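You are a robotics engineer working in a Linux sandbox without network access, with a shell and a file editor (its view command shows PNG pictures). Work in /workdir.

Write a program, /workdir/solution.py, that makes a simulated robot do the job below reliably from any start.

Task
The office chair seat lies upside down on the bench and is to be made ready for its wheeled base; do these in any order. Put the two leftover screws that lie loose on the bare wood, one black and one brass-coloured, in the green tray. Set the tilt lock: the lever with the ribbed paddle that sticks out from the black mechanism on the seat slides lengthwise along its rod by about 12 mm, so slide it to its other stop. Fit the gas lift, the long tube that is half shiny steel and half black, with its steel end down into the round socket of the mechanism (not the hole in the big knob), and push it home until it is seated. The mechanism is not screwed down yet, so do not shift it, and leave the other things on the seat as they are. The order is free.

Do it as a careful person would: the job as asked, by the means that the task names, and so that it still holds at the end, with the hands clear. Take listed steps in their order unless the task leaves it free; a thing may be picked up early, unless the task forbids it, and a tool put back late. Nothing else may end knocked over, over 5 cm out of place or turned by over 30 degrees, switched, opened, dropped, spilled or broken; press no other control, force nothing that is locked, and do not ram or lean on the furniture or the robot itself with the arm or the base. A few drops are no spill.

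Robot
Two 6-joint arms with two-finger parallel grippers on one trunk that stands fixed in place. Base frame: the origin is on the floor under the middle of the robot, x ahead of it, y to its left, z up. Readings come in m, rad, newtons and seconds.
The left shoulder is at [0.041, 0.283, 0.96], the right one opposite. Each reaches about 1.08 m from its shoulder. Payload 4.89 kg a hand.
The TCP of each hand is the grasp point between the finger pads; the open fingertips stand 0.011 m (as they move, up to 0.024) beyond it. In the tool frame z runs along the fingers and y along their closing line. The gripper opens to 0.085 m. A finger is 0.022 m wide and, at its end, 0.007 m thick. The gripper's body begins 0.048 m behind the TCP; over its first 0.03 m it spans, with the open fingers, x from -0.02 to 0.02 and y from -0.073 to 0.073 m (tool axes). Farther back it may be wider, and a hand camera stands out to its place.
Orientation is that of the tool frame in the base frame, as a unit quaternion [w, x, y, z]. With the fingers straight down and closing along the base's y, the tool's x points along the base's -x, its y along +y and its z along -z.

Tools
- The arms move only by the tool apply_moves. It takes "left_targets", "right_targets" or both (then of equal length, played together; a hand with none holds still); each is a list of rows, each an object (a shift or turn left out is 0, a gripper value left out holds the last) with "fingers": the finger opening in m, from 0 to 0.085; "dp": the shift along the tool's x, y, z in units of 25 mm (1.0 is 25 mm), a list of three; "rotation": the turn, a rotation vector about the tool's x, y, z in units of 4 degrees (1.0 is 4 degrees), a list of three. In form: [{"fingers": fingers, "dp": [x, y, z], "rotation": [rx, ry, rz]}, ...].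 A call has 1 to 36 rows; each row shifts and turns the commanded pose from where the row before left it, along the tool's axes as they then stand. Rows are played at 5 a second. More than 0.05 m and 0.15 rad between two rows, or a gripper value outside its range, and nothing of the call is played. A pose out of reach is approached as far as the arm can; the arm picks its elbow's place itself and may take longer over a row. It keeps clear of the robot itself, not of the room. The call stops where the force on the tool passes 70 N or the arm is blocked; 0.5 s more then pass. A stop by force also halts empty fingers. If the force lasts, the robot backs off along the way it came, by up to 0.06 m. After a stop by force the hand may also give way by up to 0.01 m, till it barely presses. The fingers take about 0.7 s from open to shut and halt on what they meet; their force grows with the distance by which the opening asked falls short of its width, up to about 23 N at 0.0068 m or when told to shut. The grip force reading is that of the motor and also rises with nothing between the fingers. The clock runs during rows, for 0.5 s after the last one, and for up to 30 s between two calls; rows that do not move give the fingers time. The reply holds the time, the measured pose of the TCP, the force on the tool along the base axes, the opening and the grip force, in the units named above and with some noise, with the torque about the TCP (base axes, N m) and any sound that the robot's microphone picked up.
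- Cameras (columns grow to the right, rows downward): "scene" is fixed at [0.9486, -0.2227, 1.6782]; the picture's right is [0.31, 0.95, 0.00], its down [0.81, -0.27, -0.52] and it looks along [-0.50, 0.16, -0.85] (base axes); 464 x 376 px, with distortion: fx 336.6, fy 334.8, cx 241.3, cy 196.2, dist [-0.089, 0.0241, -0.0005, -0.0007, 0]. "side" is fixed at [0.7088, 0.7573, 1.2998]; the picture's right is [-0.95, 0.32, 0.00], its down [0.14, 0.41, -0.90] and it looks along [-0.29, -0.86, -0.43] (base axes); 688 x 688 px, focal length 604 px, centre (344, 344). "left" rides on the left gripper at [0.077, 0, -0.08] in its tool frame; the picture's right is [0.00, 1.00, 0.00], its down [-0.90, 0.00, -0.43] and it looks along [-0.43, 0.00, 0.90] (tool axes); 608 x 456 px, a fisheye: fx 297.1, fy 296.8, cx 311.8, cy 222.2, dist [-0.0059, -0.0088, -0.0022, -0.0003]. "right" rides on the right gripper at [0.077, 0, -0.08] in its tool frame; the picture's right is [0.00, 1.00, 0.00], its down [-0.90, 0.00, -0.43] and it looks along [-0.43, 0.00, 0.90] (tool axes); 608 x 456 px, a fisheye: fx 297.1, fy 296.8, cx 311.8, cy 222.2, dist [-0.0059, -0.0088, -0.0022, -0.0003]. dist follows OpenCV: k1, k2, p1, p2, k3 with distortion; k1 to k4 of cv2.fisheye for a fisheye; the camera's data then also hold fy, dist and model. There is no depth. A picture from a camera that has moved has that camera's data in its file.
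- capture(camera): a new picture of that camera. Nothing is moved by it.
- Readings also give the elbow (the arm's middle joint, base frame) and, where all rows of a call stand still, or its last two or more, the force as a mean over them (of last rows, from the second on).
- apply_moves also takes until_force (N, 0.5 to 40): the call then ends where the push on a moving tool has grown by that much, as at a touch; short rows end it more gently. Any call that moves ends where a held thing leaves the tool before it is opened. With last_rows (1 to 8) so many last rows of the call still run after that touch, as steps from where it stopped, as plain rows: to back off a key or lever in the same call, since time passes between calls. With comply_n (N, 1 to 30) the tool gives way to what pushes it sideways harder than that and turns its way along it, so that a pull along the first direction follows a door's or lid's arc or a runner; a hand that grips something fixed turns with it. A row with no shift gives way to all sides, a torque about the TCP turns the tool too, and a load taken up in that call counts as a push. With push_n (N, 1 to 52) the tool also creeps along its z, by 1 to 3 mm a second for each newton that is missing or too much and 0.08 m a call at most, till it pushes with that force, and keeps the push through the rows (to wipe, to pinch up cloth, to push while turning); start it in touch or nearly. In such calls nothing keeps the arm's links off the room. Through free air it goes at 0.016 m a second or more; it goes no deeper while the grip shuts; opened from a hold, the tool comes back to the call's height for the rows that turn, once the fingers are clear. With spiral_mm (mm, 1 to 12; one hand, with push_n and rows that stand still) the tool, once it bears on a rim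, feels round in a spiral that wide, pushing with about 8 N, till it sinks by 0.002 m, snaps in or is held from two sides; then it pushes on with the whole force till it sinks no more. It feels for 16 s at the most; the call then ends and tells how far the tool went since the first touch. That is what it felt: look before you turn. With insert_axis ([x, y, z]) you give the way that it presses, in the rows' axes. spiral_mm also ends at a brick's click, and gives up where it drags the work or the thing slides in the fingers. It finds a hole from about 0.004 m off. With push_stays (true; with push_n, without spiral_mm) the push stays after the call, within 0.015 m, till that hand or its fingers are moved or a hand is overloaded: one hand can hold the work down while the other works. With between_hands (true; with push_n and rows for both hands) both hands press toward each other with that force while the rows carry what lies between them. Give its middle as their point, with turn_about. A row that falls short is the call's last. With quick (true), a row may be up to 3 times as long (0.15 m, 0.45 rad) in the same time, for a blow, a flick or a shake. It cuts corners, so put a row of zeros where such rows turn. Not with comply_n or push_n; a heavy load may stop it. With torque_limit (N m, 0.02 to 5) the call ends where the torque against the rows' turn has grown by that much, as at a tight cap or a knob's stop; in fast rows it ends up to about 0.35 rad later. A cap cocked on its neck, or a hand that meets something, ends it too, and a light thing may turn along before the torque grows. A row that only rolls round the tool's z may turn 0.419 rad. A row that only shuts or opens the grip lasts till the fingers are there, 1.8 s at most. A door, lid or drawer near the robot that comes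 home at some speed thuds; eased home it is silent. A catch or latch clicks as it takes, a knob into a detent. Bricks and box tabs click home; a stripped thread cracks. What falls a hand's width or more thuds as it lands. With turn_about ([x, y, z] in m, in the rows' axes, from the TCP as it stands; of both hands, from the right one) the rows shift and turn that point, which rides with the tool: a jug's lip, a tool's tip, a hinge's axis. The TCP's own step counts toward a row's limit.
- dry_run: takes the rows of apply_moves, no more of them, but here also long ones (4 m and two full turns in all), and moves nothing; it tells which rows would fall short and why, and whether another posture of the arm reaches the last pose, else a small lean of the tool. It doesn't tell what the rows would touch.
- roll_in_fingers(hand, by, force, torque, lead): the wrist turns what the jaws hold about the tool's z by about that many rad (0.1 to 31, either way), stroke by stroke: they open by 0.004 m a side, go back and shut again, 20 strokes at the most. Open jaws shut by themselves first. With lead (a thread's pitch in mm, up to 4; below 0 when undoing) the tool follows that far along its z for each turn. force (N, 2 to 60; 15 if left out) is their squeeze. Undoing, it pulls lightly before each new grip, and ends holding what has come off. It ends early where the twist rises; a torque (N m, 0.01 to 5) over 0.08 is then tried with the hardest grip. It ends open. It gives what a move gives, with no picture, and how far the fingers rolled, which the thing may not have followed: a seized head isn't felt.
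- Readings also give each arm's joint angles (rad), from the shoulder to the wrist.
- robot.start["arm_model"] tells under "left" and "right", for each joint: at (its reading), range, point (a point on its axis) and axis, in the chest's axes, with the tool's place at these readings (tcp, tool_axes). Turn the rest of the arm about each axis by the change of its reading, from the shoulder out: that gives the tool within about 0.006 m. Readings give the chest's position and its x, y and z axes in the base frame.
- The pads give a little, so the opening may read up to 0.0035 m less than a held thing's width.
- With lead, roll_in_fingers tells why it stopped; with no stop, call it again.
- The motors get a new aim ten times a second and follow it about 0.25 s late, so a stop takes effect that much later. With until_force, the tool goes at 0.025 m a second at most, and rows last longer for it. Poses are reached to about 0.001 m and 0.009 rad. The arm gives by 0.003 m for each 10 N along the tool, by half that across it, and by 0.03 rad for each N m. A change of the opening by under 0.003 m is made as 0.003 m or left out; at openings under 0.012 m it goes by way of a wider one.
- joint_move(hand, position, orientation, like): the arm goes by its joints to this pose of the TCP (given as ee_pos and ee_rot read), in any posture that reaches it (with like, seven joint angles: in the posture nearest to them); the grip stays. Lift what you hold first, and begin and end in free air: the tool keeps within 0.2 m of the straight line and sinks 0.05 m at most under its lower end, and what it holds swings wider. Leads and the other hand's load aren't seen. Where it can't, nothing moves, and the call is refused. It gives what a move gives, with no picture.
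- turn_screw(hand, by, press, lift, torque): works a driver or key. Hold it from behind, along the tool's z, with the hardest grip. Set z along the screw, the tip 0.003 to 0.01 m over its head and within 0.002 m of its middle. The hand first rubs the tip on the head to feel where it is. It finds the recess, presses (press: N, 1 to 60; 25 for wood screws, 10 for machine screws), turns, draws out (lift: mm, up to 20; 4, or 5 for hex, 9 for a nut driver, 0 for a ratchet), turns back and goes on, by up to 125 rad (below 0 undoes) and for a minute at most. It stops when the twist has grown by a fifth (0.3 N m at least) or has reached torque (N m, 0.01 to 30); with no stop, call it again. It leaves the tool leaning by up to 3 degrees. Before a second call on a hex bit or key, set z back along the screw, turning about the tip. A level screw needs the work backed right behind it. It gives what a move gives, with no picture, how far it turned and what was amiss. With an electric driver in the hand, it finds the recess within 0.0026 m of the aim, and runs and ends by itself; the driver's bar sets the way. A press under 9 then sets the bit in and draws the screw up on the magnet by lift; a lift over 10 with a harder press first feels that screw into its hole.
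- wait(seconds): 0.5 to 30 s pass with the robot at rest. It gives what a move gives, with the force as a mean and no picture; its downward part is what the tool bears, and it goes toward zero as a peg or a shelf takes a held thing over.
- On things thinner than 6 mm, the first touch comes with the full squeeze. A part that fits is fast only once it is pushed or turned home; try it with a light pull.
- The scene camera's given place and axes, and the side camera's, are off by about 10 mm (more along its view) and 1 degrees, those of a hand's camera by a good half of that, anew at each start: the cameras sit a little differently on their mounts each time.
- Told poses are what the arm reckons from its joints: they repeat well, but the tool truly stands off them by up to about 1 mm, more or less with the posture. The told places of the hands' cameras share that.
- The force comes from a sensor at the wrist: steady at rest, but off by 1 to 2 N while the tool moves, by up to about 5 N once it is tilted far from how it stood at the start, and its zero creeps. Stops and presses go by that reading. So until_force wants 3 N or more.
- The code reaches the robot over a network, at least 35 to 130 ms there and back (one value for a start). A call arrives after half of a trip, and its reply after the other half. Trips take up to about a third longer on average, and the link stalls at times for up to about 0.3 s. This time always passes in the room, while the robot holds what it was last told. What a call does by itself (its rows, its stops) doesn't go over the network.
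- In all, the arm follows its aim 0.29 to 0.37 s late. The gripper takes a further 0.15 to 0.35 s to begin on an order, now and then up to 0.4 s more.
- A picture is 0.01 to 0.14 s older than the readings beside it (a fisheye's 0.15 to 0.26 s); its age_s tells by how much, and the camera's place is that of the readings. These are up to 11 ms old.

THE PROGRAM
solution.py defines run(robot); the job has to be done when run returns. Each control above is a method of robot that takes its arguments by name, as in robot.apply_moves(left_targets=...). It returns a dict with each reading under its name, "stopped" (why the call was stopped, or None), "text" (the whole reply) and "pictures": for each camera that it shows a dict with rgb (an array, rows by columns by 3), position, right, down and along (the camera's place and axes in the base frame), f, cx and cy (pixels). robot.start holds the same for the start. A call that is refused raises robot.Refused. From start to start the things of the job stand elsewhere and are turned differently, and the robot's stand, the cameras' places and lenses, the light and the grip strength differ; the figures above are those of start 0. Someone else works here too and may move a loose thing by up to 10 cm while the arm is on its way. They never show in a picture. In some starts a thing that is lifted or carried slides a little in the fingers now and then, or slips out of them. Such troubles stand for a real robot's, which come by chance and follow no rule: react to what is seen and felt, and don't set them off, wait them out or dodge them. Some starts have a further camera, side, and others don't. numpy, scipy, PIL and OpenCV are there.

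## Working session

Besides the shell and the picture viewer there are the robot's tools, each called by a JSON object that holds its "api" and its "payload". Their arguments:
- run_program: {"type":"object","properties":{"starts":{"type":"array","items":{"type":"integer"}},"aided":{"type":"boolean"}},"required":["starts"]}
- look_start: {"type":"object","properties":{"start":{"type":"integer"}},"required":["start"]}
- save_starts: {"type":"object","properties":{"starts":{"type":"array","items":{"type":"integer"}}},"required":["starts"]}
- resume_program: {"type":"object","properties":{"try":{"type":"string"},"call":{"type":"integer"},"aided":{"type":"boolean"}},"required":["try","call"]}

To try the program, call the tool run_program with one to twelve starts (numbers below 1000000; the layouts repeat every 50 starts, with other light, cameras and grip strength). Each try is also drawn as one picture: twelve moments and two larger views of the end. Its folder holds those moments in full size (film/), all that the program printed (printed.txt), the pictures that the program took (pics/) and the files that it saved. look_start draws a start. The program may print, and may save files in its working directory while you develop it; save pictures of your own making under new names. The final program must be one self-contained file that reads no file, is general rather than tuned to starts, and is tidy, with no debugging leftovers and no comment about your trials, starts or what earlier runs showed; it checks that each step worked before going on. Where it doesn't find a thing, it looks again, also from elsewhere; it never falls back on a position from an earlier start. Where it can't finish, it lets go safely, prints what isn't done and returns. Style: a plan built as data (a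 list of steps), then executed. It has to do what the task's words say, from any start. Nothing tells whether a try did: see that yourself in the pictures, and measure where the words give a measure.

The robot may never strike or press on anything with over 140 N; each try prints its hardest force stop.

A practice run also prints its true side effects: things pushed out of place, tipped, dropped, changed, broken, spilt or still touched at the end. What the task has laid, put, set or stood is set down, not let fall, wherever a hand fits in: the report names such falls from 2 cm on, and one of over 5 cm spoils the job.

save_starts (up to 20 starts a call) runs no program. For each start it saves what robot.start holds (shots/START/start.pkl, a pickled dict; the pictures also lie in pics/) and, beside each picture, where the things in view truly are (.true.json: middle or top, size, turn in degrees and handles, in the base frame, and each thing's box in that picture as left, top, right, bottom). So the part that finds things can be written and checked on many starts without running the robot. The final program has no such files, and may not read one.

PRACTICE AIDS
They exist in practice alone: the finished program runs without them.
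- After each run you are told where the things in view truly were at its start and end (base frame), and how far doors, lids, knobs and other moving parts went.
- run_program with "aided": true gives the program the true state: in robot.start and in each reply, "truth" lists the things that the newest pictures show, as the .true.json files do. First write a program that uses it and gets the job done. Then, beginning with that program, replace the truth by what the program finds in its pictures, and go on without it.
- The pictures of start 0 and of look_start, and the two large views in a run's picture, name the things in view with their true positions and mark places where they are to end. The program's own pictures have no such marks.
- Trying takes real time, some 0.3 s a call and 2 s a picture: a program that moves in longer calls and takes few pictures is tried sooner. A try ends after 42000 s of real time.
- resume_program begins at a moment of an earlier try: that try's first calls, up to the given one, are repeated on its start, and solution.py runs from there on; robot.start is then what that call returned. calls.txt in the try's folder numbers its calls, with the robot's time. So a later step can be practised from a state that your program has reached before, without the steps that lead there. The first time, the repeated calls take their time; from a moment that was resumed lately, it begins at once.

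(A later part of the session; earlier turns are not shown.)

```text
truly, at the start (base frame, m): extra long blackened cross-head screw middle [0.515, -0.035, 0.754], turned -90.0 degrees; green parts tray middle [0.34, -0.191, 0.762], turned 108.0 degrees; brass-coloured cross-head screw middle [0.545, -0.081, 0.764], turned 59.0 degrees; tilt housing middle [0.882, -0.053, 0.856], turned to -0.0 degrees (shut 0.0, open 14.0); scrap of clear wrapping film middle [0.666, -0.225, 0.83], its own corners [[0.646, -0.188, 0.825], [0.636, -0.257, 0.825], [0.685, -0.259, 0.825], [0.694, -0.201, 0.825]], 87% lying open; cross-head screw middle [0.715, -0.265, 0.815], turned -90.0 degrees; gas lift middle [0.585, 0.266, 0.775], turned 90.0 degrees; gas lift release pin middle [0.436, 0.266, 0.775], slid to -0.0 (shut 0.0, open 0.007); long cross-head screw middle [0.756, -0.008, 0.829], turned -37.0 degrees; black screwdriver middle [0.743, -0.17, 0.838], turned -147.0 degrees; cross-head screw middle [0.808, 0.14, 0.815], turned -90.0 degrees; cross-head screw middle [0.754, -0.031, 0.829], turned -62.0 degrees; gas lift sleeve middle [0.729, 0.266, 0.775], turned to 0.0 degrees (shut 0.0, open 360.0); cross-head screw middle [0.849, -0.274, 0.815], turned -90.0 degrees; cross-head screw middle [0.765, -0.037, 0.829], turned -78.0 degrees; tilt tension knob middle [0.84, -0.047, 0.911], turned to 360.0 degrees (shut 0.0, open 1080.0)
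truly, at the end (base frame, m): extra long blackened cross-head screw middle [0.334, -0.173, 0.758], turned -93.0 degrees; green parts tray middle [0.34, -0.191, 0.762], turned 108.0 degrees; brass-coloured cross-head screw middle [0.351, -0.205, 0.758], turned 92.0 degrees; tilt lock slide of the height lever middle [0.943, 0.002, 0.861], slid to 0.012 (shut 0.0, open 0.012); tilt housing middle [0.882, -0.053, 0.856], turned to -0.0 degrees (shut 0.0, open 14.0); cross-head screw middle [0.624, 0.574, 0.758], turned 174.0 degrees; red screw tray middle [0.63, 0.61, 0.762], turned -90.0 degrees; cross-head screw middle [0.613, 0.642, 0.758], turned -114.0 degrees; cross-head screw middle [0.651, 0.577, 0.758], turned -54.0 degrees; cross-head screw middle [0.642, 0.618, 0.758], turned 140.0 degrees; driver bit middle [0.74, 0.612, 0.77], turned to 0.0 degrees (shut 0.0, open 360.0); scrap of clear wrapping film middle [0.666, -0.225, 0.83], its own corners [[0.646, -0.188, 0.825], [0.636, -0.256, 0.825], [0.685, -0.259, 0.825], [0.694, -0.201, 0.825]], 87% lying open; blue washer tray middle [0.63, 0.77, 0.762], turned -90.0 degrees
truly, parts that move: tilt housing turns from 0 (shut) to 14 (open) degrees: -0 at the start, -0 to -0 on the way, -0 at the end; gas lift release pin slides from 0 (shut) to 7 (open) mm: -0 at the start, -0 to -0 on the way, -0 at the end; gas lift sleeve turns from 0 (shut) to 360 (open) degrees: 0 at the start, 0 to 0 on the way, 0 at the end; tilt tension knob turns from 0 (shut) to 1080 (open) degrees: 360 at the start, 360 to 360 on the way, 360 at the end; height lever turns from 0 (shut) to 25 (open) degrees: -0 at the start, -0 to -0 on the way, -0 at the end; left front armrest thread slides from 0 (shut) to 0 (open) mm: -0 at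 the start, -0 to -0 on the way, -0 at the end; right bench drawer slides from 0 (shut) to 330 (open) mm: 0 at the start, 0 to 0 on the way, 0 at the end; tilt lock slide of the height lever slides from 0 (shut) to 12 (open) mm: 0 at the start, 0 to 12 on the way, 12 at the end
all done

start 5445: the program ran to its end; ended at 304 s after 161 calls; force stops 0; side effects: none; picture: runs/052_start5445/film.png
truly, at the start (base frame, m): extra long blackened cross-head screw middle [0.415, 0.015, 0.754], turned -90.0 degrees; green parts tray middle [0.272, 0.035, 0.762], turned -66.0 degrees; brass-coloured cross-head screw middle [0.394, 0.205, 0.764], turned -30.0 degrees; tilt housing middle [0.782, -0.003, 0.856], turned to -0.0 degrees (shut 0.0, open 14.0); scrap of clear wrapping film middle [0.566, -0.175, 0.83], its own corners [[0.546, -0.138, 0.825], [0.536, -0.207, 0.825], [0.585, -0.209, 0.825], [0.594, -0.151, 0.825]], 87% lying open; cross-head screw middle [0.615, -0.215, 0.815], turned -90.0 degrees; gas lift middle [0.485, 0.316, 0.775], turned 90.0 degrees; black screwdriver middle [0.643, -0.12, 0.838], turned -147.0 degrees; gas lift sleeve middle [0.629, 0.316, 0.775], turned to 0.0 degrees (shut 0.0, open 360.0); cross-head screw middle [0.708, 0.19, 0.815], turned -90.0 degrees; cross-head screw middle [0.749, -0.224, 0.815], turned -90.0 degrees; sliding end of the gas lift middle [0.68, 0.316, 0.775], slid to 0.0005 (shut 0.0, open 0.085); height lever middle [0.824, -0.215, 0.87], turned to -0.0 degrees (shut 0.0, open 25.0); tilt tension knob middle [0.74, 0.003, 0.911], turned to 360.0 degrees (shut 0.0, open 1080.0); long cross-head screw middle [0.656, 0.042, 0.829], turned -37.0 degrees; cross-head screw middle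 [0.759, 0.113, 0.829], turned 62.0 degrees
truly, at the end (base frame, m): extra long blackened cross-head screw middle [0.264, 0.053, 0.758], turned -48.0 degrees; green parts tray middle [0.272, 0.035, 0.762], turned -66.0 degrees; brass-coloured cross-head screw middle [0.289, 0.008, 0.759], turned 85.0 degrees; tilt lock slide of the height lever middle [0.843, 0.052, 0.861], slid to 0.012 (shut 0.0, open 0.012); tilt housing middle [0.782, -0.002, 0.856], turned to -0.0 degrees (shut 0.0, open 14.0); cross-head screw middle [0.513, 0.65, 0.758], turned -82.0 degrees; red screw tray middle [0.53, 0.66, 0.762], turned -90.0 degrees; cross-head screw middle [0.518, 0.674, 0.758], turned -126.0 degrees; cross-head screw middle [0.542, 0.668, 0.758], turned 140.0 degrees; cross-head screw middle [0.513, 0.692, 0.758], turned -114.0 degrees; cross-head screw middle [0.615, -0.215, 0.815], turned -90.0 degrees; scrap of clear wrapping film middle [0.565, -0.175, 0.83], its own corners [[0.546, -0.138, 0.825], [0.536, -0.206, 0.825], [0.585, -0.209, 0.825], [0.594, -0.151, 0.825]], 87% lying open; jaw of the blue line peg middle [0.755, -0.796, 0.902], turned to 7.9 degrees (shut 0.0, open 22.0)
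truly, parts that move: tilt housing turns from 0 (shut) to 14 (open) degrees: -0 at the start, -0 to -0 on the way, -0 at the end; gas lift sleeve turns from 0 (shut) to 360 (open) degrees: 0 at the start, -0.1 to 0 on the way, -0.1 at the end; sliding end of the gas lift slides from 0 (shut) to 85 (open) mm: 0.5 at the start, 0.2 to 1 on the way, 1 at the end; height lever turns from 0 (shut) to 25 (open) degrees: -0 at the start, -0 to -0 on the way, -0 at the end; tilt tension knob turns from 0 (shut) to 1080 (open) degrees: 360 at the start, 360 to 360 on the way, 360 at the end; left front armrest thread slides from 0 (shut) to 0 (open) mm: -0 at the start, -0 to -0 on the way, -0 at the end; right rear armrest thread slides from 0 (shut) to 0 (open) mm: -0 at the start, -0 to -0 on the way, -0 at the end; tilt lock slide of the height lever slides from 0 (shut) to 12 (open) mm: 0 at the start, 0 to 12 on the way, 12 at the end
all done

start 5506: the program ran to its end; ended at 389 s after 198 calls; force stops 0; side effects: none; picture: runs/052_start5506/film.png
truly, at the start (base frame, m): extra long blackened cross-head screw middle [0.465, 0.015, 0.754], turned -90.0 degrees; green parts tray middle [0.418, -0.071, 0.762], turned -176.0 degrees; brass-coloured cross-head screw middle [0.316, 0.173, 0.764], turned 178.0 degrees; tilt housing middle [0.832, -0.003, 0.856], turned to -0.0 degrees (shut 0.0, open 14.0); scrap of clear wrapping film middle [0.616, -0.175, 0.83], its own corners [[0.596, -0.138, 0.825], [0.586, -0.207, 0.825], [0.635, -0.209, 0.825], [0.644, -0.151, 0.825]], 87% lying open; cross-head screw middle [0.665, -0.215, 0.815], turned -90.0 degrees; black screwdriver middle [0.693, -0.12, 0.838], turned -147.0 degrees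; cross-head screw middle [0.799, -0.224, 0.815], turned -90.0 degrees; height lever middle [0.874, -0.215, 0.87], turned to -0.0 degrees (shut 0.0, open 25.0); tilt tension knob middle [0.79, 0.003, 0.911], turned to 360.0 degrees (shut 0.0, open 1080.0); gas lift middle [0.535, 0.316, 0.775], turned 90.0 degrees; washer middle [0.719, 0.001, 0.826], turned -90.0 degrees; cross-head screw middle [0.715, 0.013, 0.829], turned -78.0 degrees; cross-head screw middle [0.704, 0.019, 0.829], turned -62.0 degrees; gas lift release pin middle [0.386, 0.316, 0.775], slid to -0.0 (shut 0.0, open 0.007); cross-head screw middle [0.758, 0.19, 0.815], turned -90.0 degrees
truly, at the end (base frame, m): extra long blackened cross-head screw middle [0.439, -0.072, 0.758], turned -87.0 degrees; green parts tray middle [0.418, -0.071, 0.762], turned -176.0 degrees; brass-coloured cross-head screw middle [0.399, -0.062, 0.759], turned 111.0 degrees; tilt lock slide of the height lever middle [0.892, 0.053, 0.861], slid to 0.012 (shut 0.0, open 0.012); tilt housing middle [0.831, -0.002, 0.856], turned to -0.0 degrees (shut 0.0, open 14.0); red screw tray middle [0.58, 0.66, 0.762], turned -90.0 degrees; driver bit middle [0.69, 0.662, 0.77], turned to 0.0 degrees (shut 0.0, open 360.0)
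truly, parts that move: tilt housing turns from 0 (shut) to 14 (open) degrees: -0 at the start, -0 to -0 on the way, -0 at the end; height lever turns from 0 (shut) to 25 (open) degrees: -0 at the start, -0 to -0 on the way, -0 at the end; tilt tension knob turns from 0 (shut) to 1080 (open) degrees: 360 at the start, 360 to 360 on the way, 360 at the end; gas lift release pin slides from 0 (shut) to 7 (open) mm: -0 at the start, -0 to -0 on the way, -0 at the end; gas lift sleeve turns from 0 (shut) to 360 (open) degrees: 0 at the start, -0.1 to 0.1 on the way, 0.1 at the end; sliding end of the gas lift slides from 0 (shut) to 85 (open) mm: 0.5 at the start, 0.3 to 1 on the way, 1 at the end; left front armrest thread slides from 0 (shut) to 0 (open) mm: -0 at the start, -0 to -0 on the way, -0 at the end; right bench drawer slides from 0 (shut) to 330 (open) mm: 0 at the start, 0 to 0 on the way, 0 at the end
stand the gas lift in the socket: the gas lift's sleeve is not in the fingers
all done

start 5617: the program ran to its end; ended at 302 s after 158 calls; force stops 0; side effects: none; picture: runs/052_start5617/film.png
truly, at the start (base frame, m): extra long blackened cross-head screw middle [0.465, 0.015, 0.754], turned -90.0 degrees; green parts tray middle [0.328, 0.074, 0.762], turned 105.0 degrees; brass-coloured cross-head screw middle [0.45, 0.113, 0.764], turned -67.0 degrees; tilt lock slide of the height lever middle [0.892, 0.04, 0.861], slid to 0.0 (shut 0.0, open 0.012); tilt housing middle [0.832, -0.003, 0.856], turned to -0.0 degrees (shut 0.0, open 14.0); cross-head screw middle [0.665, -0.215, 0.815], turned -90.0 degrees; cross-head screw middle [0.799, -0.224, 0.815], turned -90.0 degrees; height lever middle [0.874, -0.215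, 0.87], turned to -0.0 degrees (shut 0.0, open 25.0); scrap of clear wrapping film middle [0.616, -0.175, 0.83], its own corners [[0.596, -0.138, 0.825], [0.586, -0.207, 0.825], [0.635, -0.209, 0.825], [0.644, -0.151, 0.825]], 87% lying open; left front armrest thread middle [0.625, 0.2, 0.79], slid to -0.0 (shut 0.0, open 0.0); black screwdriver middle [0.693, -0.12, 0.838], turned -147.0 degrees; gas lift middle [0.535, 0.316, 0.775], turned 90.0 degrees; long cross-head screw middle [0.706, 0.042, 0.829], turned -37.0 degrees; tilt tension knob middle [0.79, 0.003, 0.911], turned to 360.0 degrees (shut 0.0, open 1080.0); cross-head screw middle [0.704, 0.019, 0.829], turned -62.0 degrees; cross-head screw middle [0.758, 0.19, 0.815], turned -90.0 degrees
truly, at the end (base frame, m): extra long blackened cross-head screw middle [0.322, 0.095, 0.758], turned -93.0 degrees; green parts tray middle [0.328, 0.074, 0.762], turned 105.0 degrees; brass-coloured cross-head screw middle [0.336, 0.066, 0.758], turned 147.0 degrees; tilt lock slide of the height lever middle [0.892, 0.052, 0.861], slid to 0.012 (shut 0.0, open 0.012); tilt housing middle [0.831, -0.003, 0.856], turned to -0.0 degrees (shut 0.0, open 14.0); cross-head screw middle [0.574, 0.624, 0.758], turned 174.0 degrees; cross-head screw middle [0.563, 0.65, 0.758], turned -82.0 degrees; cross-head screw middle [0.601, 0.627, 0.758], turned -54.0 degrees; red screw tray middle [0.58, 0.66, 0.762], turned -90.0 degrees; cross-head screw middle [0.568, 0.674, 0.758], turned -126.0 degrees; cross-head screw middle [0.592, 0.668, 0.758], turned 140.0 degrees; cross-head screw middle [0.563, 0.692, 0.758], turned -114.0 degrees
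truly, parts that move: tilt lock slide of the height lever slides from 0 (shut) to 12 (open) mm: 0 at the start, 0 to 12 on the way, 12 at the end; tilt housing turns from 0 (shut) to 14 (open) degrees: -0 at the start, -0 to -0 on the way, -0 at the end; height lever turns from 0 (shut) to 25 (open) degrees: -0 at the start, -0 to -0 on the way, -0 at the end; left front armrest thread slides from 0 (shut) to 0 (open) mm: -0 at the start, -0 to -0 on the way, -0 at the end; tilt tension knob turns from 0 (shut) to 1080 (open) degrees: 360 at the start, 360 to 360 on the way, 360 at the end; gas lift sleeve turns from 0 (shut) to 360 (open) degrees: 0 at the start, -0.1 to 0.1 on the way, 0.1 at the end; sliding end of the gas lift slides from 0 (shut) to 85 (open) mm: 0.5 at the start, 0.3 to 1.1 on the way, 1 at the end; right rear armrest thread slides from 0 (shut) to 0 (open) mm: -0 at the start, -0 to -0 on the way, -0 at the end
all done

start 5728: the program ran to its end; ended at 316 s after 152 calls; force stops 0; side effects: none; picture: runs/052_start5728/film.png
truly, at the start (base frame, m): extra long blackened cross-head screw middle [0.515, -0.085, 0.754], turned -90.0 degrees; green parts tray middle [0.443, -0.282, 0.762], turned -33.0 degrees; brass-coloured cross-head screw middle [0.387, -0.144, 0.764], turned 72.0 degrees; tilt lock slide of the height lever middle [0.942, -0.06, 0.861], slid to 0.0 (shut 0.0, open 0.012); tilt housing middle [0.882, -0.103, 0.856], turned to -0.0 degrees (shut 0.0, open 14.0); scrap of clear wrapping film middle [0.666, -0.275, 0.83], its own corners [[0.646, -0.238, 0.825], [0.636, -0.306, 0.825], [0.685, -0.309, 0.825], [0.694, -0.25, 0.825]], 87% lying open; cross-head screw middle [0.715, -0.315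, 0.815], turned -90.0 degrees; gas lift middle [0.585, 0.216, 0.775], turned 90.0 degrees; cross-head screw middle [0.808, 0.09, 0.815], turned -90.0 degrees; long cross-head screw middle [0.756, -0.058, 0.829], turned -37.0 degrees; gas lift sleeve middle [0.729, 0.216, 0.775], turned to 0.0 degrees (shut 0.0, open 360.0); cross-head screw middle [0.754, -0.081, 0.829], turned -62.0 degrees; cross-head screw middle [0.765, -0.087, 0.829], turned -77.0 degrees; tilt tension knob middle [0.84, -0.096, 0.911], turned to 360.0 degrees (shut 0.0, open 1080.0); cross-head screw middle [0.859, 0.013, 0.829], turned 62.0 degrees; washer middle [0.769, -0.099, 0.826], turned -90.0 degrees
truly, at the end (base frame, m): extra long blackened cross-head screw middle [0.424, -0.271, 0.758], turned -93.0 degrees; green parts tray middle [0.443, -0.282, 0.762], turned -33.0 degrees; brass-coloured cross-head screw middle [0.468, -0.294, 0.759], turned 54.0 degrees; tilt lock slide of the height lever middle [0.942, -0.047, 0.861], slid to 0.012 (shut 0.0, open 0.012); tilt housing middle [0.882, -0.102, 0.856], turned to -0.0 degrees (shut 0.0, open 14.0); cross-head screw middle [0.613, 0.55, 0.758], turned -82.0 degrees; cross-head screw middle [0.623, 0.525, 0.758], turned 174.0 degrees; red screw tray middle [0.63, 0.56, 0.762], turned -90.0 degrees; cross-head screw middle [0.651, 0.527, 0.758], turned -54.0 degrees; scrap of clear wrapping film middle [0.665, -0.275, 0.83], its own corners [[0.646, -0.238, 0.825], [0.636, -0.306, 0.825], [0.685, -0.309, 0.825], [0.694, -0.25, 0.825]], 87% lying open; cross-head screw middle [0.715, -0.315, 0.815], turned -90.0 degrees
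truly, parts that move: tilt lock slide of the height lever slides from 0 (shut) to 12 (open) mm: 0 at the start, 0 to 12 on the way, 12 at the end; tilt housing turns from 0 (shut) to 14 (open) degrees: -0 at the start, -0 to -0 on the way, -0 at the end; gas lift sleeve turns from 0 (shut) to 360 (open) degrees: 0 at the start, -0.2 to 0 on the way, 0 at the end; tilt tension knob turns from 0 (shut) to 1080 (open) degrees: 360 at the start, 360 to 360 on the way, 360 at the end; height lever turns from 0 (shut) to 25 (open) degrees: -0 at the start, -0 to -0 on the way, -0 at the end; front right plate thread slides from 0 (shut) to 0 (open) mm: -0 at the start, -0 to -0 on the way, -0 at the end; gas lift release pin slides from 0 (shut) to 7 (open) mm: -0 at the start, -0 to -0 on the way, -0 at the end; left front armrest thread slides from 0 (shut) to 0 (open) mm: -0 at the start, -0 to -0 on the way, -0 at the end
all done

start 5839: the program ran to its end; ended at 307 s after 157 calls; force stops 0; side effects: none; picture: runs/052_start5839/film.png
truly, at the start (base frame, m): extra long blackened cross-head screw middle [0.415, -0.035, 0.754], turned -90.0 degrees; green parts tray middle [0.417, -0.161, 0.762], turned 166.0 degrees; brass-coloured cross-head screw middle [0.596, 0.211, 0.764], turned -161.0 degrees; tilt housing middle [0.782, -0.053, 0.856], turned to -0.0 degrees (shut 0.0, open 14.0); cross-head screw middle [0.708, 0.14, 0.815], turned -90.0 degrees; scrap of clear wrapping film middle [0.566, -0.225, 0.83], its own corners [[0.546, -0.188, 0.825], [0.536, -0.256, 0.825], [0.585, -0.259, 0.825], [0.594, -0.2, 0.825]], 87% lying open; gas lift sleeve middle [0.629, 0.266, 0.775], turned to 0.0 degrees (shut 0.0, open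 360.0); left front armrest thread middle [0.575, 0.15, 0.79], slid to -0.0 (shut 0.0, open 0.0); sliding end of the gas lift middle [0.68, 0.266, 0.775], slid to 0.0005 (shut 0.0, open 0.085); cross-head screw middle [0.615, -0.265, 0.815], turned -90.0 degrees; gas lift middle [0.485, 0.266, 0.775], turned 90.0 degrees; cross-head screw middle [0.759, 0.063, 0.829], turned 62.0 degrees; cross-head screw middle [0.754, 0.042, 0.829], turned 18.0 degrees; black screwdriver middle [0.643, -0.17, 0.838], turned -147.0 degrees; tilt tension knob middle [0.74, -0.046, 0.911], turned to 360.0 degrees (shut 0.0, open 1080.0); cross-head screw middle [0.773, 0.04, 0.829], turned -11.0 degrees
truly, at the end (base frame, m): extra long blackened cross-head screw middle [0.398, -0.156, 0.758], turned -78.0 degrees; green parts tray middle [0.417, -0.161, 0.762], turned 166.0 degrees; brass-coloured cross-head screw middle [0.44, -0.161, 0.759], turned -175.0 degrees; tilt lock slide of the height lever middle [0.843, 0.002, 0.861], slid to 0.012 (shut 0.0, open 0.012); tilt housing middle [0.782, -0.053, 0.856], turned to -0.0 degrees (shut 0.0, open 14.0); cross-head screw middle [0.523, 0.575, 0.758], turned 174.0 degrees; cross-head screw middle [0.513, 0.6, 0.758], turned -82.0 degrees; cross-head screw middle [0.551, 0.577, 0.758], turned -54.0 degrees; red screw tray middle [0.53, 0.61, 0.762], turned -90.0 degrees; cross-head screw middle [0.615, -0.265, 0.815], turned -90.0 degrees; scrap of clear wrapping film middle [0.566, -0.225, 0.83], its own corners [[0.546, -0.188, 0.825], [0.536, -0.257, 0.825], [0.585, -0.259, 0.825], [0.594, -0.201, 0.825]], 87% lying open
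truly, parts that move: tilt housing turns from 0 (shut) to 14 (open) degrees: -0 at the start, -0 to -0 on the way, -0 at the end; gas lift sleeve turns from 0 (shut) to 360 (open) degrees: 0 at the start, 0 to 0.3 on the way, 0.3 at the end; left front armrest thread slides from 0 (shut) to 0 (open) mm: -0 at the start, -0 to -0 on the way, -0 at the end; sliding end of the gas lift slides from 0 (shut) to 85 (open) mm: 0.5 at the start, 0.3 to 1.1 on the way, 1 at the end; tilt tension knob turns from 0 (shut) to 1080 (open) degrees: 360 at the start, 360 to 360 on the way, 360 at the end; height lever turns from 0 (shut) to 25 (open) degrees: -0 at the start, -0 to -0 on the way, -0 at the end; tilt lock slide of the height lever slides from 0 (shut) to 12 (open) mm: 0 at the start, 0 to 12 on the way, 12 at the end; right rear armrest thread slides from 0 (shut) to 0 (open) mm: -0 at the start, -0 to -0 on the way, -0 at the end
all done

start 5940: the program ran to its end; ended at 904 s after 431 calls; force stops 0; side effects: none; picture: runs/052_start5940/film.png
truly, at the start (base frame, m): extra long blackened cross-head screw middle [0.465, -0.035, 0.754], turned -90.0 degrees; green parts tray middle [0.395, -0.199, 0.762], turned 93.0 degrees; brass-coloured cross-head screw middle [0.339, 0.191, 0.764], turned 122.0 degrees; tilt lock slide of the height lever middle [0.892, -0.01, 0.861], slid to 0.0 (shut 0.0, open 0.012); tilt housing middle [0.832, -0.053, 0.856], turned to -0.0 degrees (shut 0.0, open 14.0); cross-head screw middle [0.665, -0.265, 0.815], turned -90.0 degrees; scrap of clear wrapping film middle [0.616, -0.225, 0.83], its own corners [[0.596, -0.188, 0.825], [0.586, -0.257, 0.825], [0.635, -0.259, 0.825], [0.644,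 -0.201, 0.825]], 87% lying open; left front armrest thread middle [0.625, 0.15, 0.79], slid to -0.0 (shut 0.0, open 0.0); gas lift middle [0.535, 0.266, 0.775], turned 90.0 degrees; cross-head screw middle [0.799, -0.274, 0.815], turned -90.0 degrees; height lever middle [0.874, -0.265, 0.87], turned to -0.0 degrees (shut 0.0, open 25.0); black screwdriver middle [0.693, -0.17, 0.838], turned -147.0 degrees; gas lift sleeve middle [0.679, 0.266, 0.775], turned to 0.0 degrees (shut 0.0, open 360.0); cross-head screw middle [0.758, 0.14, 0.815], turned -90.0 degrees; tilt tension knob middle [0.79, -0.047, 0.911], turned to 360.0 degrees (shut 0.0, open 1080.0); long cross-head screw middle [0.706, -0.008, 0.829], turned -37.0 degrees
truly, at the end (base frame, m): extra long blackened cross-head screw middle [0.412, -0.121, 0.754], turned -96.0 degrees; green parts tray middle [0.395, -0.199, 0.762], turned 93.0 degrees; brass-coloured cross-head screw middle [0.402, -0.18, 0.759], turned 90.0 degrees; tilt lock slide of the height lever middle [0.892, 0.003, 0.861], slid to 0.012 (shut 0.0, open 0.012); tilt housing middle [0.831, -0.052, 0.856], turned to -0.0 degrees (shut 0.0, open 14.0); red screw tray middle [0.58, 0.61, 0.762], turned -90.0 degrees; driver bit middle [0.69, 0.612, 0.77], turned to 0.0 degrees (shut 0.0, open 360.0); screw-in key middle [0.69, 0.682, 0.791], slid to -0.0 (shut 0.0, open 0.003); scrap of clear wrapping film middle [0.616, -0.225, 0.83], its own corners [[0.596, -0.188, 0.825], [0.586, -0.257, 0.825], [0.635, -0.26, 0.825], [0.644, -0.201, 0.825]], 86% lying open; screw-out key middle [0.69, 0.708, 0.791], slid to -0.0 (shut 0.0, open 0.003); blue washer tray middle [0.58, 0.77, 0.762], turned -90.0 degrees; cordless screwdriver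 middle [0.69, 0.725, 0.77], turned 180.0 degrees
truly, parts that move: tilt lock slide of the height lever slides from 0 (shut) to 12 (open) mm: 0 at the start, 0 to 12 on the way, 12 at the end; tilt housing turns from 0 (shut) to 14 (open) degrees: -0 at the start, -0 to -0 on the way, -0 at the end; left front armrest thread slides from 0 (shut) to 0 (open) mm: -0 at the start, -0 to -0 on the way, -0 at the end; height lever turns from 0 (shut) to 25 (open) degrees: -0 at the start, -0 to -0 on the way, -0 at the end; gas lift sleeve turns from 0 (shut) to 360 (open) degrees: 0 at the start, -0.8 to 0 on the way, -0.7 at the end; tilt tension knob turns from 0 (shut) to 1080 (open) degrees: 360 at the start, 360 to 360 on the way, 360 at the end; sliding end of the gas lift slides from 0 (shut) to 85 (open) mm: 0.5 at the start, 0.3 to 1.1 on the way, 1 at the end; gas lift release pin slides from 0 (shut) to 7 (open) mm: -0 at the start, -0 to -0 on the way, -0 at the end
put the black screw in the tray: the black screw slipped out of the fingers
put the black screw in the tray: no hand fitted around the black screw
put the black screw in the tray: no hand fitted around the black screw
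put the black screw in the tray: no hand fitted around the black screw
put the black screw in the tray: no hand fitted around the black screw
put the black screw in the tray: no hand fitted around the black screw
put the black screw in the tray: no hand fitted around the black screw
put the black screw in the tray: no hand fitted around the black screw
stand the gas lift in the socket: the gas lift's sleeve is not in the fingers
not done: put the black screw in the tray

start 6011: the program ran to its end; ended at 400 s after 202 calls; force stops 0; side effects: none; picture: runs/052_start6011/film.png
truly, at the start (base frame, m): extra long blackened cross-head screw middle [0.465, -0.085, 0.754], turned -90.0 degrees; green parts tray middle [0.283, -0.283, 0.762], turned 82.0 degrees; brass-coloured cross-head screw middle [0.433, -0.12, 0.764], turned -45.0 degrees; tilt housing middle [0.832, -0.103, 0.856], turned to -0.0 degrees (shut 0.0, open 14.0); cross-head screw middle [0.665, -0.315, 0.815], turned -90.0 degrees; scrap of clear wrapping film middle [0.616, -0.275, 0.83], its own corners [[0.596, -0.238, 0.825], [0.586, -0.306, 0.825], [0.635, -0.309, 0.825], [0.644, -0.25, 0.825]], 87% lying open; gas lift middle [0.535, 0.216, 0.775], turned 90.0 degrees; cross-head screw middle [0.758, 0.09, 0.815], turned -90.0 degrees; long cross-head screw middle [0.706, -0.058, 0.829], turned -37.0 degrees; gas lift sleeve middle [0.679, 0.216, 0.775], turned to 0.0 degrees (shut 0.0, open 360.0); tilt tension knob middle [0.79, -0.096, 0.911], turned to 360.0 degrees (shut 0.0, open 1080.0); cross-head screw middle [0.704, -0.081, 0.829], turned -62.0 degrees; cross-head screw middle [0.799, -0.324, 0.815], turned -90.0 degrees; cross-head screw middle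 [0.715, -0.087, 0.829], turned -77.0 degrees; cross-head screw middle [0.809, 0.013, 0.829], turned 62.0 degrees; black screwdriver middle [0.693, -0.22, 0.838], turned -147.0 degrees
truly, at the end (base frame, m): extra long blackened cross-head screw middle [0.287, -0.264, 0.758], turned -63.0 degrees; green parts tray middle [0.283, -0.283, 0.762], turned 82.0 degrees; brass-coloured cross-head screw middle [0.289, -0.302, 0.759], turned -85.0 degrees; tilt lock slide of the height lever middle [0.893, -0.048, 0.861], slid to 0.012 (shut 0.0, open 0.012); tilt housing middle [0.832, -0.103, 0.856], turned to -0.0 degrees (shut 0.0, open 14.0); cross-head screw middle [0.563, 0.55, 0.758], turned -82.0 degrees; cross-head screw middle [0.568, 0.574, 0.758], turned -126.0 degrees; cross-head screw middle [0.563, 0.592, 0.758], turned -114.0 degrees; red screw tray middle [0.58, 0.56, 0.762], turned -90.0 degrees; cross-head screw middle [0.592, 0.569, 0.758], turned 140.0 degrees; scrap of clear wrapping film middle [0.615, -0.275, 0.83], its own corners [[0.596, -0.238, 0.825], [0.586, -0.306, 0.825], [0.635, -0.309, 0.825], [0.644, -0.251, 0.825]], 87% lying open; screw-in key middle [0.69, 0.632, 0.791], slid to -0.0 (shut 0.0, open 0.003); driver bit middle [0.69, 0.563, 0.77], turned to 0.0 degrees (shut 0.0, open 360.0); cross-head screw middle [0.665, -0.315, 0.815], turned -90.0 degrees; screw-out key middle [0.69, 0.658, 0.791], slid to -0.0 (shut 0.0, open 0.003); blue washer tray middle [0.58, 0.72, 0.762], turned -90.0 degrees
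truly, parts that move: tilt housing turns from 0 (shut) to 14 (open) degrees: -0 at the start, -0 to -0 on the way, -0 at the end; gas lift sleeve turns from 0 (shut) to 360 (open) degrees: 0 at the start, -0.1 to 0 on the way, -0.1 at the end; tilt tension knob turns from 0 (shut) to 1080 (open) degrees: 360 at the start, 360 to 360 on the way, 360 at the end; left front armrest thread slides from 0 (shut) to 0 (open) mm: -0 at the start, -0 to -0 on the way, -0 at the end; height lever turns from 0 (shut) to 25 (open) degrees: -0 at the start, -0 to -0 on the way, -0 at the end; tilt lock slide of the height lever slides from 0 (shut) to 12 (open) mm: 0 at the start, 0 to 12 on the way, 12 at the end; front right plate thread slides from 0 (shut) to 0 (open) mm: -0 at the start, -0 to -0 on the way, -0 at the end; gas lift release pin slides from 0 (shut) to 7 (open) mm: -0 at the start, -0 to -0 on the way, -0 at the end
stand the gas lift in the socket: the gas lift's sleeve is not in the fingers
all done

start 6135: the program ran to its end; ended at 302 s after 156 calls; force stops 0; side effects: none; picture: runs/052_start6135/film.png
truly, at the start (base frame, m): extra long blackened cross-head screw middle [0.465, -0.035, 0.754], turned -90.0 degrees; green parts tray middle [0.375, -0.144, 0.762], turned 121.0 degrees; brass-coloured cross-head screw middle [0.368, -0.001, 0.764], turned 15.0 degrees; tilt housing middle [0.832, -0.053, 0.856], turned to -0.0 degrees (shut 0.0, open 14.0); scrap of clear wrapping film middle [0.616, -0.225, 0.83], its own corners [[0.596, -0.188, 0.825], [0.586, -0.257, 0.825], [0.635, -0.259, 0.825], [0.644, -0.201, 0.825]], 87% lying open; cross-head screw middle [0.665, -0.265, 0.815], turned -90.0 degrees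; black screwdriver middle [0.693, -0.17, 0.838], turned -147.0 degrees; long cross-head screw middle [0.706, -0.008, 0.829], turned -37.0 degrees; gas lift middle [0.535, 0.266, 0.775], turned 90.0 degrees; tilt tension knob middle [0.79, -0.047, 0.911], turned to 360.0 degrees (shut 0.0, open 1080.0); cross-head screw middle [0.758, 0.14, 0.815], turned -90.0 degrees; cross-head screw middle [0.704, -0.031, 0.829], turned -62.0 degrees; cross-head screw middle [0.715, -0.037, 0.829], turned -78.0 degrees; gas lift sleeve middle [0.679, 0.266, 0.775], turned to 0.0 degrees (shut 0.0, open 360.0); washer middle [0.719, -0.049, 0.826], turned -90.0 degrees; cross-head screw middle [0.809, 0.063, 0.829], turned 62.0 degrees
truly, at the end (base frame, m): extra long blackened cross-head screw middle [0.365, -0.126, 0.758], turned -93.0 degrees; green parts tray middle [0.375, -0.144, 0.762], turned 121.0 degrees; brass-coloured cross-head screw middle [0.38, -0.163, 0.758], turned 82.0 degrees; tilt lock slide of the height lever middle [0.892, 0.001, 0.861], slid to 0.012 (shut 0.0, open 0.012); tilt housing middle [0.831, -0.053, 0.856], turned to -0.0 degrees (shut 0.0, open 14.0); red screw tray middle [0.58, 0.61, 0.762], turned -90.0 degrees; scrap of clear wrapping film middle [0.615, -0.225, 0.83], its own corners [[0.596, -0.188, 0.825], [0.586, -0.257, 0.825], [0.635, -0.259, 0.825], [0.644, -0.201, 0.825]], 87% lying open; cross-head screw middle [0.665, -0.265, 0.815], turned -90.0 degrees; blue washer tray middle [0.58, 0.77, 0.762], turned -90.0 degrees; cordless screwdriver middle [0.69, 0.725, 0.77], turned 180.0 degrees
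truly, parts that move: tilt housing turns from 0 (shut) to 14 (open) degrees: -0 at the start, -0 to -0 on the way, -0 at the end; tilt tension knob turns from 0 (shut) to 1080 (open) degrees: 360 at the start, 360 to 360 on the way, 360 at the end; gas lift sleeve turns from 0 (shut) to 360 (open) degrees: 0 at the start, 0 to 0.2 on the way, 0.2 at the end; left front armrest thread slides from 0 (shut) to 0 (open) mm: -0 at the start, -0 to -0 on the way, -0 at the end; height lever turns from 0 (shut) to 25 (open) degrees: -0 at the start, -0 to -0 on the way, -0 at the end; tilt lock slide of the height lever slides from 0 (shut) to 12 (open) mm: 0 at the start, 0 to 12 on the way, 12 at the end; gas lift release pin slides from 0 (shut) to 7 (open) mm: -0 at the start, -0 to -0 on the way, -0 at the end; right bench drawer slides from 0 (shut) to 330 (open) mm: 0 at the start, 0 to 0 on the way, 0 at the end
all done
```

View /workdir/runs/052_start5940/film.png

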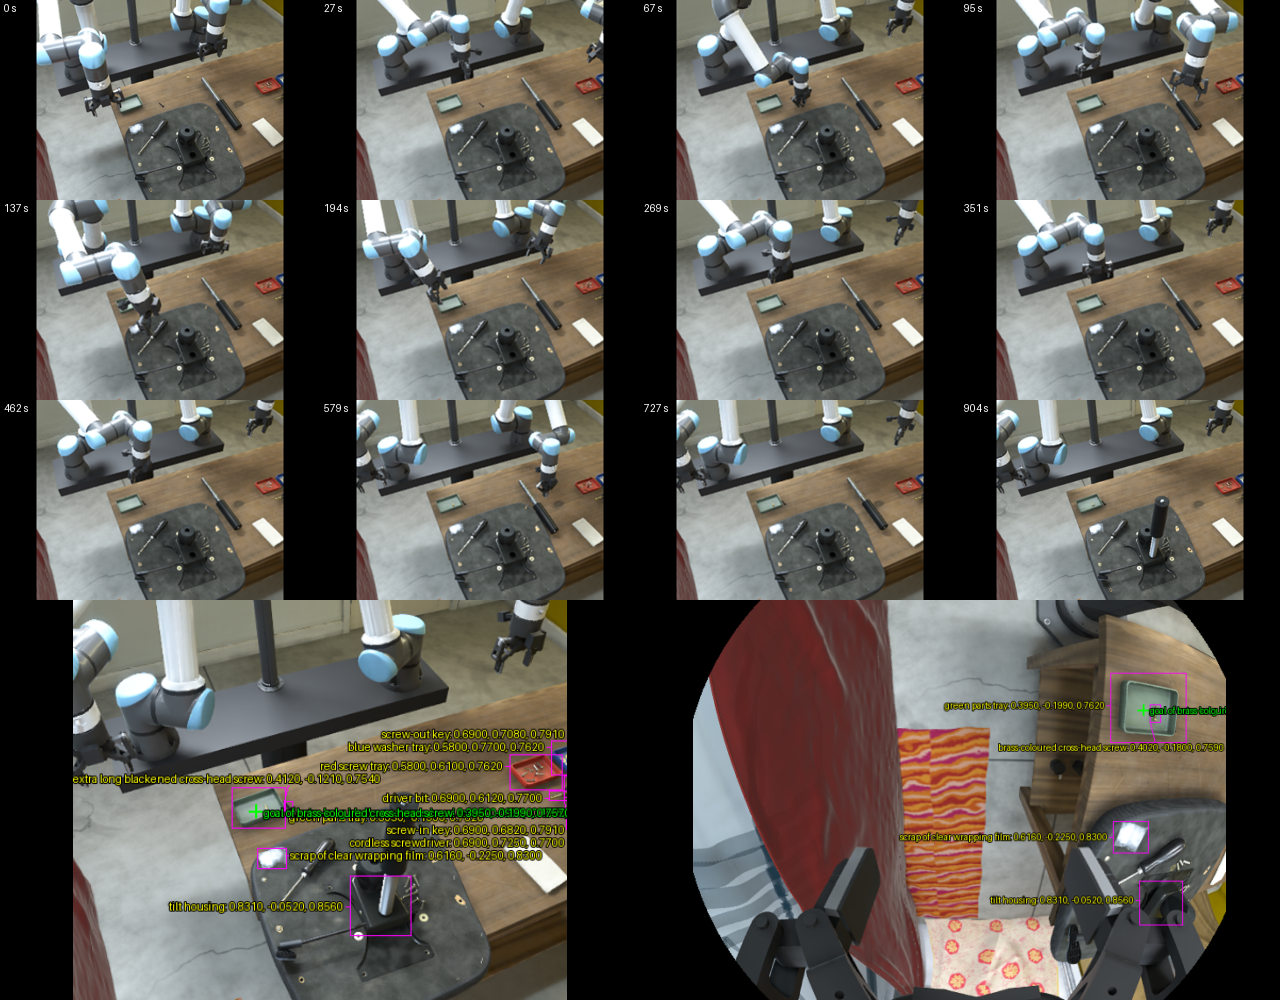

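```bash
cd /workdir && cat dev/ev.py; cat dev/o1.py; cat dev/sub.py; sed -n 25,140p runs/052_start5940/calls.txt | awk '{printf "%s %s %s | ", $1,$2,$4}'; ls runs/052_start5940/pics/*.png | sed 's/.*\///' | head -70 | tr '\n' ' '
```

```text
import sys,time,glob,pickle,os,importlib,types
sys.path.insert(0,'/workdir/dev')
import numpy as np,cv2
from pics import *
np.set_printoptions(precision=4,suppress=True,linewidth=170)
S=types.ModuleType('S')
exec(compile(''.join(open(f).read() for f in sorted(glob.glob('/workdir/src/*.py'))),'sol','exec'),S.__dict__)
RUNS=['022_start1']+[f'023_start{s}' for s in (0,3,8,11,16,28,29)]
def startof(run): return int(run.split('start')[1])
def survey(run,fresh=False):
    P=load(run+'/')[:12] if False else [p for p in load(run) ][:12]
    f=f'/workdir/v/cal_{run}.pkl'
    if fresh or not os.path.exists(f):
        V=[S.View(d,c,0.085,np.zeros(6)) for n,c,d in P]
        pickle.dump(S.calibrate(V),open(f,'wb'))
    m,pts=pickle.load(open(f,'rb'))
    return [S.View(d,c,0.085,m[c]) for n,c,d in P],m,pts
def ready(run):
    V,m,pts=survey(run); b=S.bench_level(pts); bp=pts[abs(pts[:,2]-b)<0.003]
    W={h:S.wood_colour([v for v in V if v.hand==h],bp) for h in S.HANDS}
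    for v in V: S.classify(v,W[v.hand])
    return V,m,b,W
REG=(np.array([0.17,-0.45]),np.array([1.0,0.55]))
def views_of(run,nums,opening=0.085):
    V,m,b,W=ready(run); out=[]
    for n,c,d in load(run):
        if n in nums:
            v=S.View(d,c,opening,m[c]); S.classify(v,W[c]); out.append(v)
    return out
def scene_of(run,first,n=12):
    """the survey whose first picture has that number"""
    P=[p for p in load(run) if p[0]>=first]
    V=[S.View(d,c,0.085,np.zeros(6)) for _,c,d in P[:n]]
    m,pts=S.calibrate(V); b=S.bench_level(pts); bp=pts[abs(pts[:,2]-b)<0.003]
    W={h:S.wood_colour([v for v in V if v.hand==h],bp) for h in S.HANDS}
    for v in V: S.classify(v,W[v.hand])
    return S.Scene(V,b),V
def session(run,first,n=16):
    """scene of that survey + a function that gives later pictures as classified views"""
    P=[p for p in load(run) if p[0]>=first]
    V=[S.View(d,c,0.085,np.zeros(6)) for _,c,d in P[:n]]
    m,pts=S.calibrate(V); b=S.bench_level(pts); bp=pts[abs(pts[:,2]-b)<0.003]
    W={h:S.wood_colour([v for v in V if v.hand==h],bp) for h in S.HANDS}
    for v in V: S.classify(v,W[v.hand])
    def view(k,opening=0.085):
        _,c,d=[p for p in P if p[0]==k][0]; v=S.View(d,c,opening,m[c]); S.classify(v,W[c]); return v
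    return S.Scene(V,b),V,view
def ortho(sc,V):
    col=np.zeros(sc.cells.shape); w=np.zeros(sc.cells.shape[:2])
    for v in V:
        c,seen=v.sample(sc.cells,v.rgb.astype(np.float32)); k=seen*S.sharpness(v,sc.cells)**2; col+=c*k[...,None]; w+=k
    return col/(w[...,None]+1e-9)
from ev import *
ims=[];labs=[]
for run,first in (('049_start4211',101),('049_start4211',146),('049_start4211',203),('049_start4211',245),('049_start4907',151),('049_start4907',178)):
    sc,V,view=session(run,first)
    raw=S.find_lift(V,S.IN_REACH,sc.bench)
    print(run,first,raw)
    im=ortho(sc,V).clip(0,255).astype(np.uint8)[::-1,::-1]
    ims.append(im); labs.append(f'{run[-4:]} {first}')
sheet(ims,'/workdir/v/a.png',3,(520,400),labs)
def sub(f,*pairs):
    p='/workdir/src/'+f; s=open(p).read()
    for a,b in pairs:
        assert s.count(a)==1,(f,a,s.count(a))
        s=s.replace(a,b)
    open(p,'w').write(s)
def between(f,a,b,new):
    p='/workdir/src/'+f; s=open(p).read()
    i=s.index(a); j=s.index(b,i)
    open(p,'w').write(s[:i]+new+s[j:])
25 50.4 apply_moves | 26 50.4 dry_run | 27 53.0 apply_moves | 28 53.0 capture | 29 54.6 apply_moves | 30 56.2 apply_moves | 31 60.9 apply_moves | 32 62.2 apply_moves | 33 64.4 apply_moves | 34 65.7 apply_moves | 35 67.2 apply_moves | 36 69.8 apply_moves | 37 70.4 dry_run | 38 73.0 apply_moves | 39 74.4 apply_moves | 40 76.9 apply_moves | 41 79.2 apply_moves | 42 82.4 apply_moves | 43 82.4 capture | 44 82.5 capture | 45 86.3 apply_moves | 46 86.3 capture | 47 86.4 capture | 48 90.8 apply_moves | 49 90.9 capture | 50 90.9 capture | 51 94.9 apply_moves | 52 95.0 capture | 53 95.0 capture | 54 100.2 apply_moves | 55 100.3 capture | 56 100.4 capture | 57 104.1 apply_moves | 58 104.2 capture | 59 104.3 capture | 60 107.0 apply_moves | 61 107.1 capture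 | 62 107.2 capture | 63 111.3 apply_moves | 64 111.4 capture | 65 111.5 capture | 66 129.4 apply_moves | 67 133.0 apply_moves | 68 133.1 capture | 69 133.2 capture | 70 136.9 apply_moves | 71 137.0 capture | 72 137.1 capture | 73 141.5 apply_moves | 74 141.5 capture | 75 141.6 capture | 76 145.6 apply_moves | 77 145.7 capture | 78 145.7 capture | 79 150.9 apply_moves | 80 150.9 capture | 81 151.1 capture | 82 154.8 apply_moves | 83 154.9 capture | 84 155.0 capture | 85 157.7 apply_moves | 86 157.8 capture | 87 157.9 capture | 88 162.0 apply_moves | 89 162.1 capture | 90 162.2 capture | 91 181.9 apply_moves | 92 185.3 apply_moves | 93 185.4 capture | 94 185.5 capture | 95 189.2 apply_moves | 96 189.3 capture | 97 189.4 capture | 98 193.8 apply_moves | 99 193.8 capture | 100 194.0 capture | 101 197.9 apply_moves | 102 198.0 capture | 103 198.1 capture | 104 203.2 apply_moves | 105 203.3 capture | 106 203.4 capture | 107 207.2 apply_moves | 108 207.2 capture | 109 207.3 capture | 110 210.1 apply_moves | 111 210.2 capture | 112 210.2 capture | 113 214.4 apply_moves | 114 214.5 capture | 115 214.6 capture | 116 236.4 apply_moves | 117 240.0 apply_moves | 118 240.1 capture | 119 240.2 capture | 120 244.0 apply_moves | 121 244.0 capture | 122 244.1 capture | 123 248.5 apply_moves | 124 248.6 capture | 125 248.7 capture | 126 252.6 apply_moves | 127 252.7 capture | 128 252.8 capture | 129 257.9 apply_moves | 130 258.0 capture | 131 258.1 capture | 132 261.9 apply_moves | 133 261.9 capture | 134 262.0 capture | 135 264.8 apply_moves | 136 264.9 capture | 137 264.9 capture | 138 269.1 apply_moves | 139 269.2 capture | 140 269.3 capture | 000_left.png 000_right.png 000_scene.png 000_side.png 002_left.png 003_right.png 006_left.png 007_right.png 009_left.png 010_right.png 013_left.png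 014_right.png 017_left.png 018_right.png 020_left.png 021_right.png 024_left.png 025_right.png 027_left.png 028_right.png 033_right.png 053_left.png 054_right.png 057_left.png 058_right.png 060_left.png 061_right.png 064_left.png 065_right.png 068_left.png 069_right.png 071_left.png 072_right.png 075_left.png 076_right.png 078_left.png 079_right.png 083_left.png 084_right.png 087_left.png 088_right.png 090_left.png 091_right.png 094_left.png 095_right.png 097_left.png 098_right.png 101_left.png 102_right.png 104_left.png 105_right.png 107_left.png 108_right.png 112_left.png 113_right.png 115_left.png 116_right.png 119_left.png 120_right.png 122_left.png 123_right.png 125_left.png 126_right.png 129_left.png 130_right.png 132_left.png 133_right.png 135_left.png 136_right.png 140_left.png 
```

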